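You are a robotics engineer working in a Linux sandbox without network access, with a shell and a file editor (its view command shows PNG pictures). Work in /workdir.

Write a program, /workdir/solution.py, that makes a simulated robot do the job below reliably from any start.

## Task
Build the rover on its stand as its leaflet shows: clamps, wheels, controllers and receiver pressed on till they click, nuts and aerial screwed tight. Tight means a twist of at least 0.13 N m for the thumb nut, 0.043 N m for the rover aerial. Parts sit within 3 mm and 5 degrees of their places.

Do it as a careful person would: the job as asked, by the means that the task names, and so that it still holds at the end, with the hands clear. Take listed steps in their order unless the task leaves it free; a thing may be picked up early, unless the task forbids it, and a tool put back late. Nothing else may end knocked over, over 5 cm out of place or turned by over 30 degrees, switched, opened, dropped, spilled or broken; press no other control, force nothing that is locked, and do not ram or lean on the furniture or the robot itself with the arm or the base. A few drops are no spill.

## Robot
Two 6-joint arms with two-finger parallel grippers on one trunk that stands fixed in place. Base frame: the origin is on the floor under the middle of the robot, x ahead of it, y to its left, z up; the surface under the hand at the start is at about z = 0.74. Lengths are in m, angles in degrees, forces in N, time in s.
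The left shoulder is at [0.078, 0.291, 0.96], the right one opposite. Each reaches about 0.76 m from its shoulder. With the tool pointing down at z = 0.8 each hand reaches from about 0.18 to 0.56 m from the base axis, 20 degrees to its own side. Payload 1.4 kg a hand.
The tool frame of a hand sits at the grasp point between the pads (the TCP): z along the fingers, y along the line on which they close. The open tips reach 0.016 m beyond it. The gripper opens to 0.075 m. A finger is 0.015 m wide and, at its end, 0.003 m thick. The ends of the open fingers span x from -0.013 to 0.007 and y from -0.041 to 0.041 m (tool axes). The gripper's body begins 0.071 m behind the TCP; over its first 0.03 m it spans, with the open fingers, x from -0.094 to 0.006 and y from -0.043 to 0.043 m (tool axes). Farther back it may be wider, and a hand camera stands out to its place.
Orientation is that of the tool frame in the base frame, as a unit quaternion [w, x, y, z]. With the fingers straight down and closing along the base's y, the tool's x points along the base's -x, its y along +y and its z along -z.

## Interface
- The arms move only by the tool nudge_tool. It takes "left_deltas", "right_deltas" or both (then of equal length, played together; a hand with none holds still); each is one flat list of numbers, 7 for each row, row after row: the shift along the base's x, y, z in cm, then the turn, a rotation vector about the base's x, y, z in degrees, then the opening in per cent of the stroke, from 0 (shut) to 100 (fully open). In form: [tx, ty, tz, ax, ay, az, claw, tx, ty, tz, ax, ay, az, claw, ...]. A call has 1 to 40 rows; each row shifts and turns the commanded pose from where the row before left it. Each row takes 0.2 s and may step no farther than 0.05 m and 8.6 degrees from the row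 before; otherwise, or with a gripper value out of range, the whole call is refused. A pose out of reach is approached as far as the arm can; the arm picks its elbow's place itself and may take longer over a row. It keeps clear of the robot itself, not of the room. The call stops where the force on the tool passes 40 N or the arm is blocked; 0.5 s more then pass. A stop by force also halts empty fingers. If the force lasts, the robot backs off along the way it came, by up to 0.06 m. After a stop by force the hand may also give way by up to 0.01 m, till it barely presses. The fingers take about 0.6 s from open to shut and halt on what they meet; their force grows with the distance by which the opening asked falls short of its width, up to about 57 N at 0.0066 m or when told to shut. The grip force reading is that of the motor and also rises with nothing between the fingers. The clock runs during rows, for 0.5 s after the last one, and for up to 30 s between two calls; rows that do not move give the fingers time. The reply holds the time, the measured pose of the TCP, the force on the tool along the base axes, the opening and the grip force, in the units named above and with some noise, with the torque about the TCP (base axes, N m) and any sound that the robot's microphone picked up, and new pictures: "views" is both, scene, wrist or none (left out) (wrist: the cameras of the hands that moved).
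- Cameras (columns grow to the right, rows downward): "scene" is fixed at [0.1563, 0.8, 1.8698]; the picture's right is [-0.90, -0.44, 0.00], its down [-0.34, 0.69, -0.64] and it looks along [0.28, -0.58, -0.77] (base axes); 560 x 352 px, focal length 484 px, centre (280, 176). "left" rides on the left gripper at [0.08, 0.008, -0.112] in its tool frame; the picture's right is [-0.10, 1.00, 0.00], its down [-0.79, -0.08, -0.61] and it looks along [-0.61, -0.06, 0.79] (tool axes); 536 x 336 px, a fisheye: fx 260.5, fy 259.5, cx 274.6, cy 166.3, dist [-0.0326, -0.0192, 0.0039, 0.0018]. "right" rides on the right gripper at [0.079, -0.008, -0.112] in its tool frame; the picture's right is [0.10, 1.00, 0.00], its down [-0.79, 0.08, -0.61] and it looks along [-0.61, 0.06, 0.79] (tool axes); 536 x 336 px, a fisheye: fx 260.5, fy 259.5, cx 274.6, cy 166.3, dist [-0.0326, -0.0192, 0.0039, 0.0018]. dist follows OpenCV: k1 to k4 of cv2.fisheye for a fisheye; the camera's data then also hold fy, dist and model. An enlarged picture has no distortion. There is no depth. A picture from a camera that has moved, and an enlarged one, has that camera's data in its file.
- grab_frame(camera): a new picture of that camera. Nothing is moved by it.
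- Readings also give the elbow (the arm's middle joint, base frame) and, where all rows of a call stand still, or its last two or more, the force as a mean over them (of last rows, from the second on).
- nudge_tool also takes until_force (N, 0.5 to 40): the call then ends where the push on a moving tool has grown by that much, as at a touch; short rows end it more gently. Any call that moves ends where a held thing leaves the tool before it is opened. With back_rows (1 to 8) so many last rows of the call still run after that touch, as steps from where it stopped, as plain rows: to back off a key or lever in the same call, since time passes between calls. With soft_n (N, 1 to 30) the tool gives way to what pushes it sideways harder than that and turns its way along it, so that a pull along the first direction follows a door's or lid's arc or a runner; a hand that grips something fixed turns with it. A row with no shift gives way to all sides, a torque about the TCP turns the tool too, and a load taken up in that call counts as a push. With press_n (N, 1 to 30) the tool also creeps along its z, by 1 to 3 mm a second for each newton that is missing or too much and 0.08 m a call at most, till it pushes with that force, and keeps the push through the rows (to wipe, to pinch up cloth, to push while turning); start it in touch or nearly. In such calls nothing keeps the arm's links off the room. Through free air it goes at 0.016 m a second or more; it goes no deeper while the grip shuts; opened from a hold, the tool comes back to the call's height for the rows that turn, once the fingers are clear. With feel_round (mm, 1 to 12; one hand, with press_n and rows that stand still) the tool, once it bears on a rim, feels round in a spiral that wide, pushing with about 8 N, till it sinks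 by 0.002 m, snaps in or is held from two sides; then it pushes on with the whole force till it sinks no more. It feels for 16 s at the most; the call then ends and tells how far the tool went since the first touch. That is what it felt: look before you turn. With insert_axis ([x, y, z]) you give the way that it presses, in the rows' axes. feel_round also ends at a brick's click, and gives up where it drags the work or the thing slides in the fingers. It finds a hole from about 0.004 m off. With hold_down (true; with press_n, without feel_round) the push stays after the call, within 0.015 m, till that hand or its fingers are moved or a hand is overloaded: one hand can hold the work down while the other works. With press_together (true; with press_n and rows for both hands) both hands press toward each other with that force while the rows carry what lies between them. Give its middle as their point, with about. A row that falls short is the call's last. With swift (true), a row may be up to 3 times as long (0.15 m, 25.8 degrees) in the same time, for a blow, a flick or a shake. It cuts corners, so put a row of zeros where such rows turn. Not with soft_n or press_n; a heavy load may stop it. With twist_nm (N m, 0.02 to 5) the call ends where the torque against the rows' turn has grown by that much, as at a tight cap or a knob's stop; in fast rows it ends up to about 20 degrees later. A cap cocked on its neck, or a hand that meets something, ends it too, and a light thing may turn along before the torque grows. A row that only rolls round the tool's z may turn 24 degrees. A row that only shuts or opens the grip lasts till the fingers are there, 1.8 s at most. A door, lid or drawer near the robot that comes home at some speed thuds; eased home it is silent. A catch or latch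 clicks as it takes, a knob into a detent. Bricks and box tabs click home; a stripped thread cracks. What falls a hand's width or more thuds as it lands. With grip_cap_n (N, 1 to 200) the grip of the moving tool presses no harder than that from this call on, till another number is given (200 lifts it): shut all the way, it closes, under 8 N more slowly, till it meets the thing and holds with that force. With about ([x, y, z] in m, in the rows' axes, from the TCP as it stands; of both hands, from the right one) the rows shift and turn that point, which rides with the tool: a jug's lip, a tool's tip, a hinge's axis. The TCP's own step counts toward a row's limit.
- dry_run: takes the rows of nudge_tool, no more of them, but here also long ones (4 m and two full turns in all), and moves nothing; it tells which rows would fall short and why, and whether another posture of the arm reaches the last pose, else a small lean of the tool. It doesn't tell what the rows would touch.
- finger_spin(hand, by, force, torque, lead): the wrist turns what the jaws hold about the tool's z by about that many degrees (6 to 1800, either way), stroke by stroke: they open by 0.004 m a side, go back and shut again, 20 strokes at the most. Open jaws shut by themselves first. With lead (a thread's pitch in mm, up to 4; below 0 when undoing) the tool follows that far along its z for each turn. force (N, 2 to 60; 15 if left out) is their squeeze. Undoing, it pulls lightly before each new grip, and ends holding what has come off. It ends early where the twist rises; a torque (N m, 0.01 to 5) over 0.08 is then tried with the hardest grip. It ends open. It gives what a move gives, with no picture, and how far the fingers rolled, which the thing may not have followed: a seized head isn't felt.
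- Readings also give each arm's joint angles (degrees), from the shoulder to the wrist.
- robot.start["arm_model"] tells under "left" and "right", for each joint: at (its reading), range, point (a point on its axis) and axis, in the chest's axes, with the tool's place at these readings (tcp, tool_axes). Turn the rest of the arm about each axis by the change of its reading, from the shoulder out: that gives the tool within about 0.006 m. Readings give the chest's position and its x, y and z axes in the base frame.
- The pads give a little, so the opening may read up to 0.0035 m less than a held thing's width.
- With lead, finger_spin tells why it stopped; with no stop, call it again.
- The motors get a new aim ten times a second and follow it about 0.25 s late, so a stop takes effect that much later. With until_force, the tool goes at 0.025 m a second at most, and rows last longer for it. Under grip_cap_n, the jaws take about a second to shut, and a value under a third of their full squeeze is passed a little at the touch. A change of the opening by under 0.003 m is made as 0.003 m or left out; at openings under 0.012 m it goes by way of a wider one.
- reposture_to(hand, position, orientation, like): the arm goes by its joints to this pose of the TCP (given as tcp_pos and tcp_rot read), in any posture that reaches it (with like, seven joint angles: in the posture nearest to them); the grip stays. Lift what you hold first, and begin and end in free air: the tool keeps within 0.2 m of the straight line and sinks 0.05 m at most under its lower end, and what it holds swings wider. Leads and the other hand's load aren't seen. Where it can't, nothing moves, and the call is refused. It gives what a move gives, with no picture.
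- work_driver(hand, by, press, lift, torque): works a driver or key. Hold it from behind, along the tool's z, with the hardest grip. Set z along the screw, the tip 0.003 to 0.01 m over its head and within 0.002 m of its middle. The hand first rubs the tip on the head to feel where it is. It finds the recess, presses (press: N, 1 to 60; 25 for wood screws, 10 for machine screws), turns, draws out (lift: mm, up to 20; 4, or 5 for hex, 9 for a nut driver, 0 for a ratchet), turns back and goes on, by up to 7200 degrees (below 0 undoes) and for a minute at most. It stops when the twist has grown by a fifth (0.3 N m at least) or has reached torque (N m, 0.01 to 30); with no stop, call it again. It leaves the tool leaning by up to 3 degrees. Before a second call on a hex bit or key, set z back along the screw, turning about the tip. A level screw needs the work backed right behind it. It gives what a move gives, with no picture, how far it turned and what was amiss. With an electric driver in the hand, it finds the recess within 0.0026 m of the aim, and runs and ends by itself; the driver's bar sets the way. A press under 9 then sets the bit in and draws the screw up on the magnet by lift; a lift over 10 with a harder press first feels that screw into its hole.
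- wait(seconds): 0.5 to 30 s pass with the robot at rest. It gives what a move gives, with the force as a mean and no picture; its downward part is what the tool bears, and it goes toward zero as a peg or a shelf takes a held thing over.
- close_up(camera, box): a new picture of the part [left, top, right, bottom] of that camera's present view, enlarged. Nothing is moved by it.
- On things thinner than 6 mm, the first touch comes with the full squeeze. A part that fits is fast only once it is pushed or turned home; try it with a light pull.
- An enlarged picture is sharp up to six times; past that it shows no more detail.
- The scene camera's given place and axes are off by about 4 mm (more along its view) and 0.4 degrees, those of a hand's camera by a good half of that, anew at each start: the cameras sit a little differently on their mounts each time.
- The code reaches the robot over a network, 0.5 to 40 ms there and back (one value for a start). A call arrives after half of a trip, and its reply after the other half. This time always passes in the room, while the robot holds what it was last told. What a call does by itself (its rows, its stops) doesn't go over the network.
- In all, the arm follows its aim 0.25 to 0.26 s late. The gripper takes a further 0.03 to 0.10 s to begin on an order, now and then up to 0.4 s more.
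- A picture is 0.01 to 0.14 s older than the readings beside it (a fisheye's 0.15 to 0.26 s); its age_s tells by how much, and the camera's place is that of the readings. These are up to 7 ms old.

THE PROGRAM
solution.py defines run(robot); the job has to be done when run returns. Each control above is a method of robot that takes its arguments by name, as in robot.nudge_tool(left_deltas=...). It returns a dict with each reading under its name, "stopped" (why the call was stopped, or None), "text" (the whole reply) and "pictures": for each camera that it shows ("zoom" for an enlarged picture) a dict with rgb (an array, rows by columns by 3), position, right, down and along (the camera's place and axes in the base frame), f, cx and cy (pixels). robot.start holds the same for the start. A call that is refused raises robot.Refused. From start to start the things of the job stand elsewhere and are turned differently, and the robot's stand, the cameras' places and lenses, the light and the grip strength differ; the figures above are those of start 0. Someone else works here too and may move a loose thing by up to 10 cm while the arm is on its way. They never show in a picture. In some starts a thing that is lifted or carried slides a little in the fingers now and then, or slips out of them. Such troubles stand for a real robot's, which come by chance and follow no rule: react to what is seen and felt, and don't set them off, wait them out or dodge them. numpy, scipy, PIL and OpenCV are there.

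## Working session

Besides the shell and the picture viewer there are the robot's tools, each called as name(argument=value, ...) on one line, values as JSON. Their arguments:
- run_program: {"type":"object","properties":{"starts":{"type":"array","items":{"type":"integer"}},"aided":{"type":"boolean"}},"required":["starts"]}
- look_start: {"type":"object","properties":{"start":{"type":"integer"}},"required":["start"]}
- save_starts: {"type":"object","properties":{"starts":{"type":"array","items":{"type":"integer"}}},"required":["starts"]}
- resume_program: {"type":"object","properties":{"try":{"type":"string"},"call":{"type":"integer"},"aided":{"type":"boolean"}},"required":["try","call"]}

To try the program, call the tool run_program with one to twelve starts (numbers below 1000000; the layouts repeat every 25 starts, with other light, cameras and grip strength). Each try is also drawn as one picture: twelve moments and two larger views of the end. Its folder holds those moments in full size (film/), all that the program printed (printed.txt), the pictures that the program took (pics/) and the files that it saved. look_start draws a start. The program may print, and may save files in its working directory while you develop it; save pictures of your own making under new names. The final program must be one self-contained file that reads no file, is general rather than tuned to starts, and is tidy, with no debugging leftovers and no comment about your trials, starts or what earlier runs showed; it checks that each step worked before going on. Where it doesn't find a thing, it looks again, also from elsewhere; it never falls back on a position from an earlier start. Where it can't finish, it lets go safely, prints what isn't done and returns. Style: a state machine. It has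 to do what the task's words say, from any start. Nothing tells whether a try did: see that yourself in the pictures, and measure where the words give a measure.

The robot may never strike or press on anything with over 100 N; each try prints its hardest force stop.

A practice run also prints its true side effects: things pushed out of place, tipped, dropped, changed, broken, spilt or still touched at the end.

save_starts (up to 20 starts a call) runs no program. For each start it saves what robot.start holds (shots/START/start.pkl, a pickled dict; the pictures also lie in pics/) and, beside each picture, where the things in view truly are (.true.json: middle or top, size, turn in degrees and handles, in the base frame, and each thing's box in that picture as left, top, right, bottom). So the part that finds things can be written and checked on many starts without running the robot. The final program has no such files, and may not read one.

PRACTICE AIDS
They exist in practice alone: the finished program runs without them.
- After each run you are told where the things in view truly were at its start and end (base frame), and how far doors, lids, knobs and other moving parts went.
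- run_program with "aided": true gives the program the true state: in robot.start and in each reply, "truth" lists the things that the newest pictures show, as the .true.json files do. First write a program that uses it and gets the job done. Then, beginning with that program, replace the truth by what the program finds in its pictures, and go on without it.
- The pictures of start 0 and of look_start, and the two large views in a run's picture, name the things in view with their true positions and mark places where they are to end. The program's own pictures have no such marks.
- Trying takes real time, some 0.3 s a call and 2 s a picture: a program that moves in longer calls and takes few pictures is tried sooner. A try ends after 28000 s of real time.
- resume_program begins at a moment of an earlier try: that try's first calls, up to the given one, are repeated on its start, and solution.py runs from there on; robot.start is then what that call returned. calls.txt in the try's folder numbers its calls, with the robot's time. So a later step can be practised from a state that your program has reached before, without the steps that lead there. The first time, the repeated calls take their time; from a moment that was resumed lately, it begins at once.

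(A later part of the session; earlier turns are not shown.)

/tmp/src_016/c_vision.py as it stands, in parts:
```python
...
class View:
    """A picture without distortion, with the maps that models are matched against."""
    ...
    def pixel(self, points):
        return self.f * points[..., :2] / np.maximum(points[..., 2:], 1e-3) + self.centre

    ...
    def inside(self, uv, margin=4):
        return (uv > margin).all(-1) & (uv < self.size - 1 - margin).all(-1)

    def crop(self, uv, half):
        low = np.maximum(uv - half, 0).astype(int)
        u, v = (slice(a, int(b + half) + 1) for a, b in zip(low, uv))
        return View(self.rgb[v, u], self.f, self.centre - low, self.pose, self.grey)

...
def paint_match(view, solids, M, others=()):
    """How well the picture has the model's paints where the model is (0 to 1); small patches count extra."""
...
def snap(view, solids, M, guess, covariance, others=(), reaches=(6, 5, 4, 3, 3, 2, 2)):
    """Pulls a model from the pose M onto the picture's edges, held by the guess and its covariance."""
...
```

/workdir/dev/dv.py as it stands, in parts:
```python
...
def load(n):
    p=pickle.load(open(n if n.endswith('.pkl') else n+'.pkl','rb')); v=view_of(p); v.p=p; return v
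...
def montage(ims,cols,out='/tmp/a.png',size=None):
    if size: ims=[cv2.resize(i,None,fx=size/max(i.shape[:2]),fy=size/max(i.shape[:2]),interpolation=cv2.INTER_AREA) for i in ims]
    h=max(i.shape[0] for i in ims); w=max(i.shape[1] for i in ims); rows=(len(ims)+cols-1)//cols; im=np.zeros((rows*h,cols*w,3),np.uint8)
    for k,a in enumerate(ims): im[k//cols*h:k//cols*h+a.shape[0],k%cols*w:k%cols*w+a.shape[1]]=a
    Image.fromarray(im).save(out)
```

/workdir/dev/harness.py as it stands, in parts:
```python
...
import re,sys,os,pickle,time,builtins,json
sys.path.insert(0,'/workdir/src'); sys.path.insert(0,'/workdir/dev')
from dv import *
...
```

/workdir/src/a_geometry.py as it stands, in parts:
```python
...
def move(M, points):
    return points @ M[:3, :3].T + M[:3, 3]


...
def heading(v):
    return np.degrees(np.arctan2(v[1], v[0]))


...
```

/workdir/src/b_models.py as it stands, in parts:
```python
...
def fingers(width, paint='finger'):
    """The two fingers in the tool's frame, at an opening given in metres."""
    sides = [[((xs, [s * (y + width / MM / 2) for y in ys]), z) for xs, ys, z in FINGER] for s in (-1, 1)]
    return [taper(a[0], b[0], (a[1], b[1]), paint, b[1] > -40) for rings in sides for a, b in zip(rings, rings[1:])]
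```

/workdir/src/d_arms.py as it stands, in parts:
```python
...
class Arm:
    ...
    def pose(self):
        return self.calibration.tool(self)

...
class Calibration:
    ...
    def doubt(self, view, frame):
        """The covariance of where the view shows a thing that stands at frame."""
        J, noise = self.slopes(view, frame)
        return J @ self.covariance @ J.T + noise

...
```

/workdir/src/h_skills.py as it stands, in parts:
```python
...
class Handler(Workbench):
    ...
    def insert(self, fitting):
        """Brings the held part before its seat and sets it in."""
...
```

View /tmp/a.png

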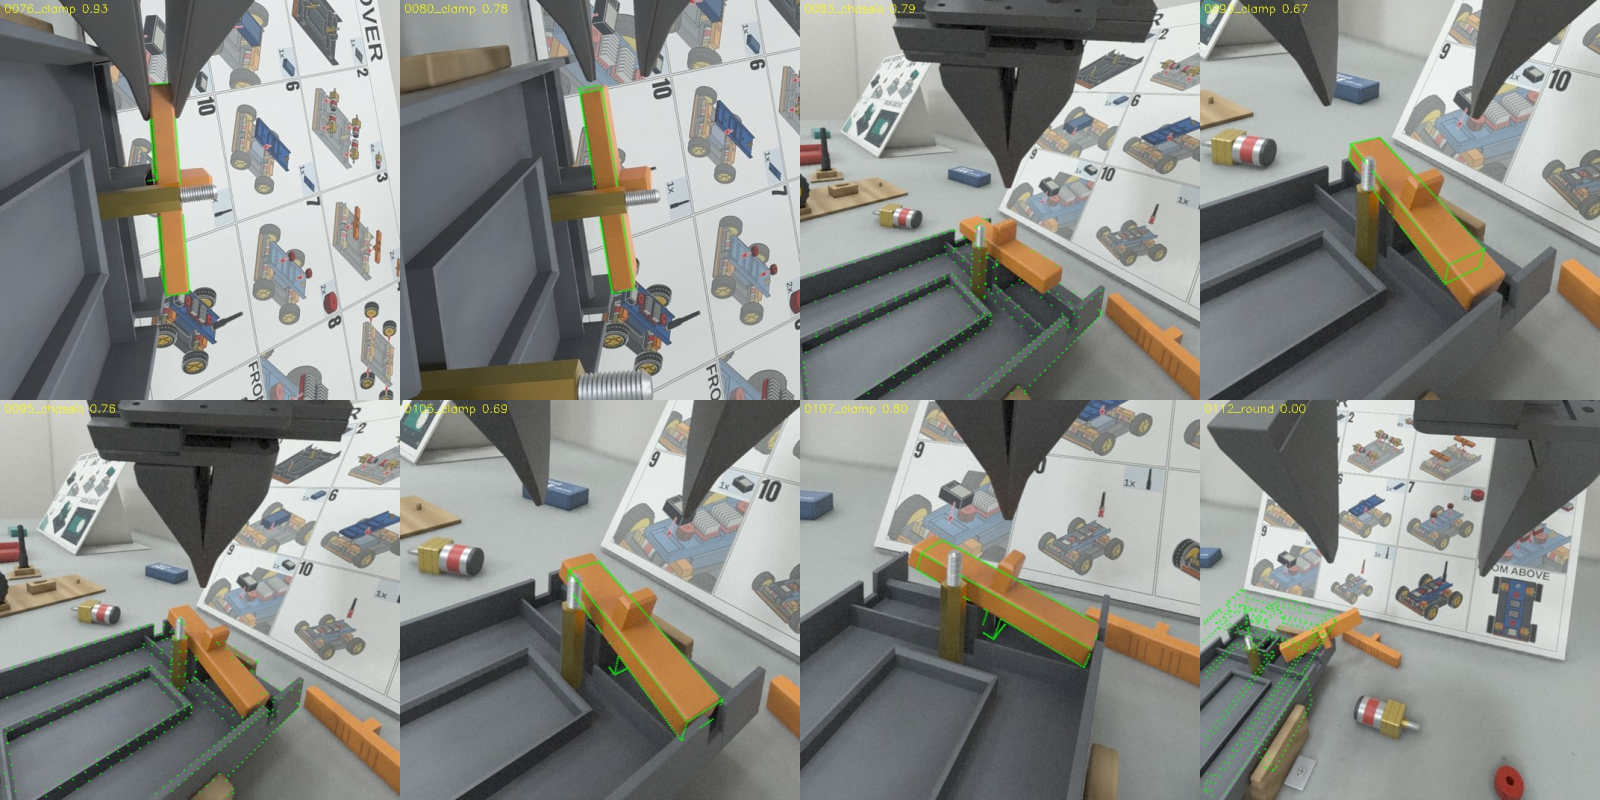

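```bash
cd /workdir; cat > /tmp/c.py <<'E'
import sys; sys.path.insert(0,'/workdir/dev')
from harness import *
from i_machine import *
ims=[]
for f in sorted(glob.glob('runs/017_start*/tr/*_controller.pkl'))[:60]:
    d=pickle.load(open(f,'rb')); v=View(d['rgb'],d['f'],d['centre'],d['pose']); uv=v.pixel(move(d['fit'],np.array([0,0,0.008]))); h=0.028*v.f/d['fit'][2,3]
    if not v.inside(uv,h*0.7): continue
    im=cv2.resize(v.crop(uv,h).rgb,(200,200),interpolation=cv2.INTER_CUBIC); cv2.putText(im,f[14:16]+f[-19:-15]+' %.0f'%heading((d['pose']@d['fit'])[:,0]),(2,12),0,0.45,(255,255,0)); ims.append(im)
montage(ims[:32],8,size=200)
E
python /tmp/c.py; ls pics | head -30
```

```text
(no output)
```

View /tmp/a.png

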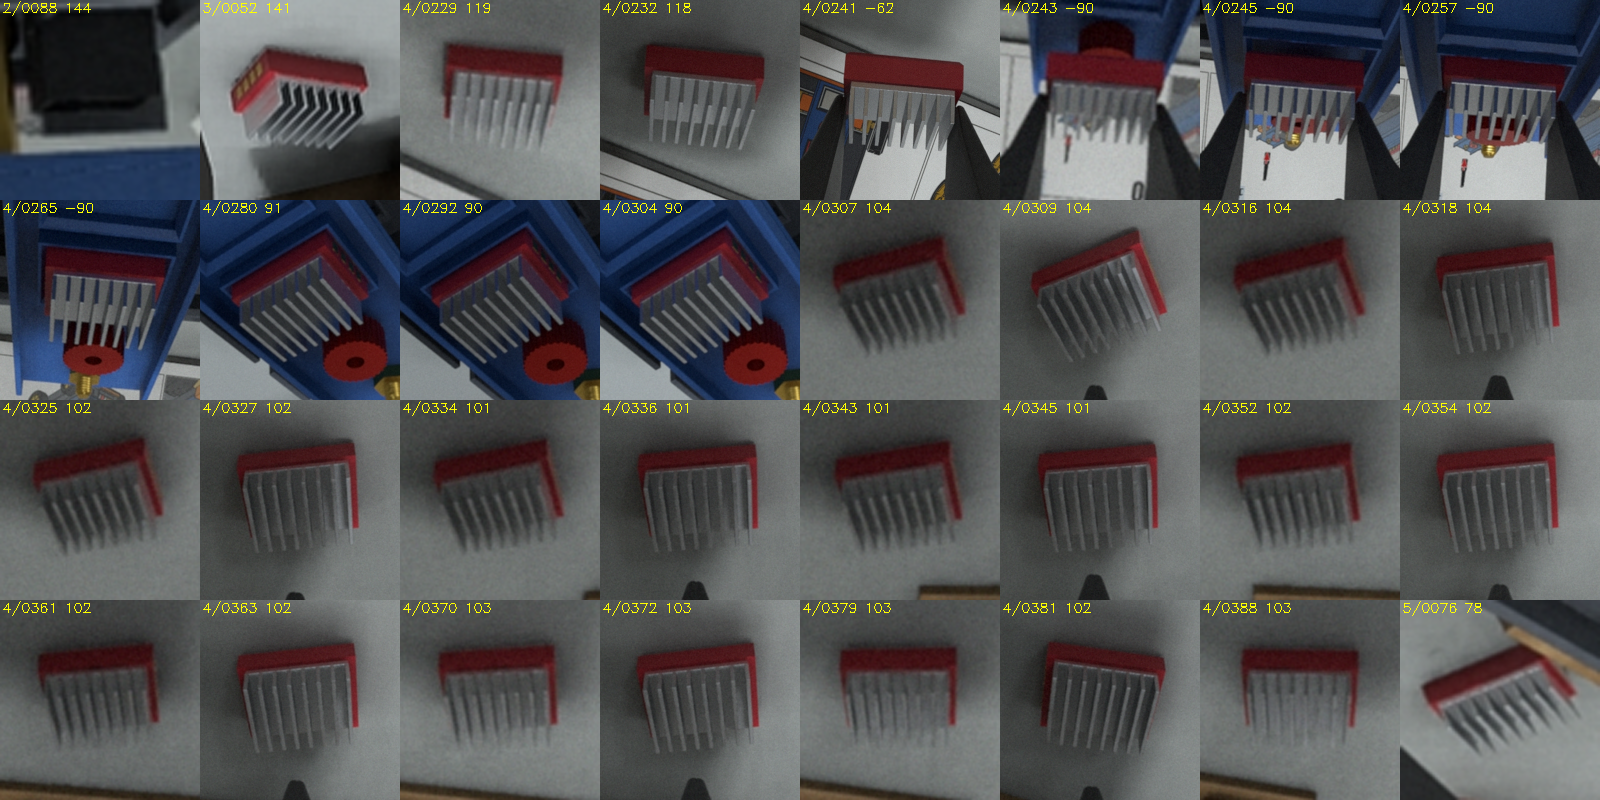

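```bash
cd /workdir; cat > /tmp/pm.py <<'E'
import sys; sys.path.insert(0,'/workdir/dev')
from harness import *
from i_machine import *
import collections
res=collections.defaultdict(list)
for f in sorted(glob.glob('runs/017_start*/tr/*.pkl')):
    name=f.split('_')[-1][:-4]
    if name not in KINDS or name=='chassis': continue
    d=pickle.load(open(f,'rb')); v=View(d['rgb'],d['f'],d['centre'],d['pose']); M=d['pose']@d['fit']
    if M[2,3]>0.775 : continue
    o=[(fingers(round(d['width'],4)),d['tool'])]; S=MODELS[name]
    fit=snap(v,S,d['fit'],d['fit'],doubt([.3,.3,1,1,1,.5]),o)
    if fit.found<0.45: continue
    pm=paint_match(v,S,fit.pose,o); line=f"{f[14:16]}/{f.split('/')[-1][:4]}:{fit.found:.2f},{pm:.2f}"
    if name in('clamp','receiver','deck'):
        c=move(M,S[0].centre); G=inv(v.pose)@pose(rz(180),c)@pose(None,-c)@M
        f2=snap(v,S,G,G,doubt([.3,.3,1,1,1,.5]),o); line+=f"|{f2.found:.2f},{paint_match(v,S,f2.pose,o):.2f}"
    res[name].append(line)
for k,v in res.items(): print(k,'  '.join(v[:: 1 if k!='clamp' else 2]))
E
python /tmp/pm.py; grep -E "see clamp|found clamp" runs/017_start10/log.txt | head -6
```

```text
clamp 10/0057:0.76,0.82|0.95,0.96  10/0130:0.95,0.93|0.60,0.89  10/0139:0.85,0.83|0.64,0.65  10/0157:0.91,0.95|0.74,0.83  2//0115:0.86,0.95|0.83,0.91  3//0113:0.86,0.96|0.67,0.80  3//0131:0.93,0.80|0.76,0.73  3//0192:0.95,0.96|0.72,0.87  3//0201:0.97,0.97|0.67,0.87  3//0210:0.96,0.97|0.69,0.87  3//0219:0.95,0.97|0.69,0.87  3//0228:0.93,0.93|0.70,0.84  3//0237:0.92,0.94|0.70,0.83  3//0246:0.92,0.95|0.71,0.85  3//0255:0.92,0.95|0.69,0.84  3//0264:0.92,0.95|0.70,0.84  5//0107:0.76,0.97|0.64,0.75  5//0199:0.82,0.79|0.59,0.62  5//0217:0.98,0.62|0.83,0.59  5//0365:0.98,0.95|0.57,0.89  5//0374:0.94,0.68|0.58,0.61  5//0524:0.85,0.92|0.70,0.73  5//0676:0.97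,0.97|0.60,0.90  5//0685:0.95,0.72|0.79,0.67  5//0834:0.95,0.94|0.69,0.82  9//0055:0.92,0.94|0.78,0.83  9//0122:0.88,0.95|0.69,0.89  9//0131:0.88,0.95|0.68,0.89  9//0140:0.90,0.93|0.68,0.89  9//0149:0.89,0.95|0.68,0.89  9//0158:0.87,0.96|0.68,0.90  9//0167:0.90,0.95|0.67,0.90  9//0176:0.89,0.95|0.67,0.90  9//0185:0.92,0.95|0.66,0.90  9//0194:0.91,0.95|0.68,0.90  9//0203:0.89,0.95|0.67,0.90
motor 10/0130:0.80,0.96  2//0088:0.70,0.76  2//0115:0.82,0.88  3//0052:0.81,0.91  3//0055:0.87,0.94  3//0083:0.86,0.84  3//0086:0.81,0.89  3//0113:0.78,0.82  4//0229:0.81,0.89  4//0352:0.78,0.84  5//0051:0.85,0.98  5//0054:0.80,0.97  5//0076:0.85,0.98  5//0079:0.77,0.99  9//0122:0.86,0.93
battery 10/0139:0.59,0.40  3//0052:0.55,0.38  5//0051:0.86,0.85
rack 10/0157:0.67,0.68  3//0083:0.45,0.70  4//0307:0.45,0.60  5//0051:0.47,0.87  5//0076:0.60,0.77  9//0055:0.56,0.67  9//0122:0.55,0.82
receiver 10/0157:0.97,0.87|0.78,0.53  2//0088:0.84,0.96|0.80,0.67  2//0096:0.58,0.78|0.51,0.75  2//0099:0.96,0.78|0.74,0.53  2//0115:0.51,0.50|0.47,0.51  2//0145:0.49,0.55|0.41,0.56  2//0155:0.55,0.54|0.49,0.56  2//0162:0.47,0.51|0.41,0.51  2//0168:0.56,0.48|0.48,0.50  2//0184:0.55,0.44|0.53,0.44  2//0202:0.50,0.55|0.35,0.55  5//0051:0.92,0.95|0.76,0.68
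wheel 10/0157:0.60,0.91  2//0115:0.70,0.91  3//0052:0.59,0.94  3//0083:0.64,0.83  3//0131:0.62,0.94  4//0307:0.73,0.76  5//0051:0.54,0.58  5//0199:0.74,0.88  9//0055:0.62,0.94  9//0122:0.67,0.83
deck 2//0051:0.73,0.91|0.50,0.79  2//0053:0.83,0.93|0.73,0.83  2//0060:0.76,0.91|0.58,0.79  2//0063:0.77,0.92|0.60,0.80  4//0055:0.68,0.92|0.55,0.80  4//0058:0.67,0.93|0.55,0.78
controller 2//0088:0.53,0.00  3//0052:0.75,0.83  4//0229:0.59,0.94  4//0232:0.88,0.98  4//0307:0.62,0.95  4//0309:0.81,0.95  4//0316:0.64,0.95  4//0318:0.88,0.97  4//0325:0.63,0.93  4//0327:0.85,0.93  4//0334:0.63,0.93  4//0336:0.85,0.97  4//0343:0.61,0.94  4//0345:0.83,0.97  4//0352:0.62,0.95  4//0354:0.82,0.95  4//0361:0.61,0.96  4//0363:0.85,0.96  4//0370:0.66,0.96  4//0372:0.86,0.96  4//0379:0.62,0.96  4//0381:0.86,0.96  4//0388:0.58,0.93  5//0076:0.75,0.79
nut 2//0088:0.67,0.80  3//0052:0.71,0.80  3//0113:0.73,0.84  4//0085:0.76,0.92  4//0088:0.85,0.92  5//0076:0.88,0.92  5//0199:0.71,0.90
aerial 3//0113:0.79,0.75  5//0051:0.81,1.00
holder 3//0113:0.81,0.86
[13 6s]    found clamp [ 690.22 -142.94  747.78] 0.85
[13 6s]    found clamp [312.38 208.64 747.8 ] 0.42
[57 105s]   see clamp found 0.77 surprise 4.2 moved [ 0.61  0.42 -0.   -5.34  2.55  0.51]
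[60 109s]   see clamp found 0.67 surprise 3.0 moved [-0.31 -0.65 -0.05  1.53  0.06  0.21]
[66 116s]   see clamp found 0.7 surprise 3.0 moved [ 1.05  0.27 -0.14  0.11 -0.83 -0.81]
[68 122s]   see clamp found 0.79 surprise 7.5 moved [-0.3  -1.16  0.02 -0.51  0.2  -0.69]
```

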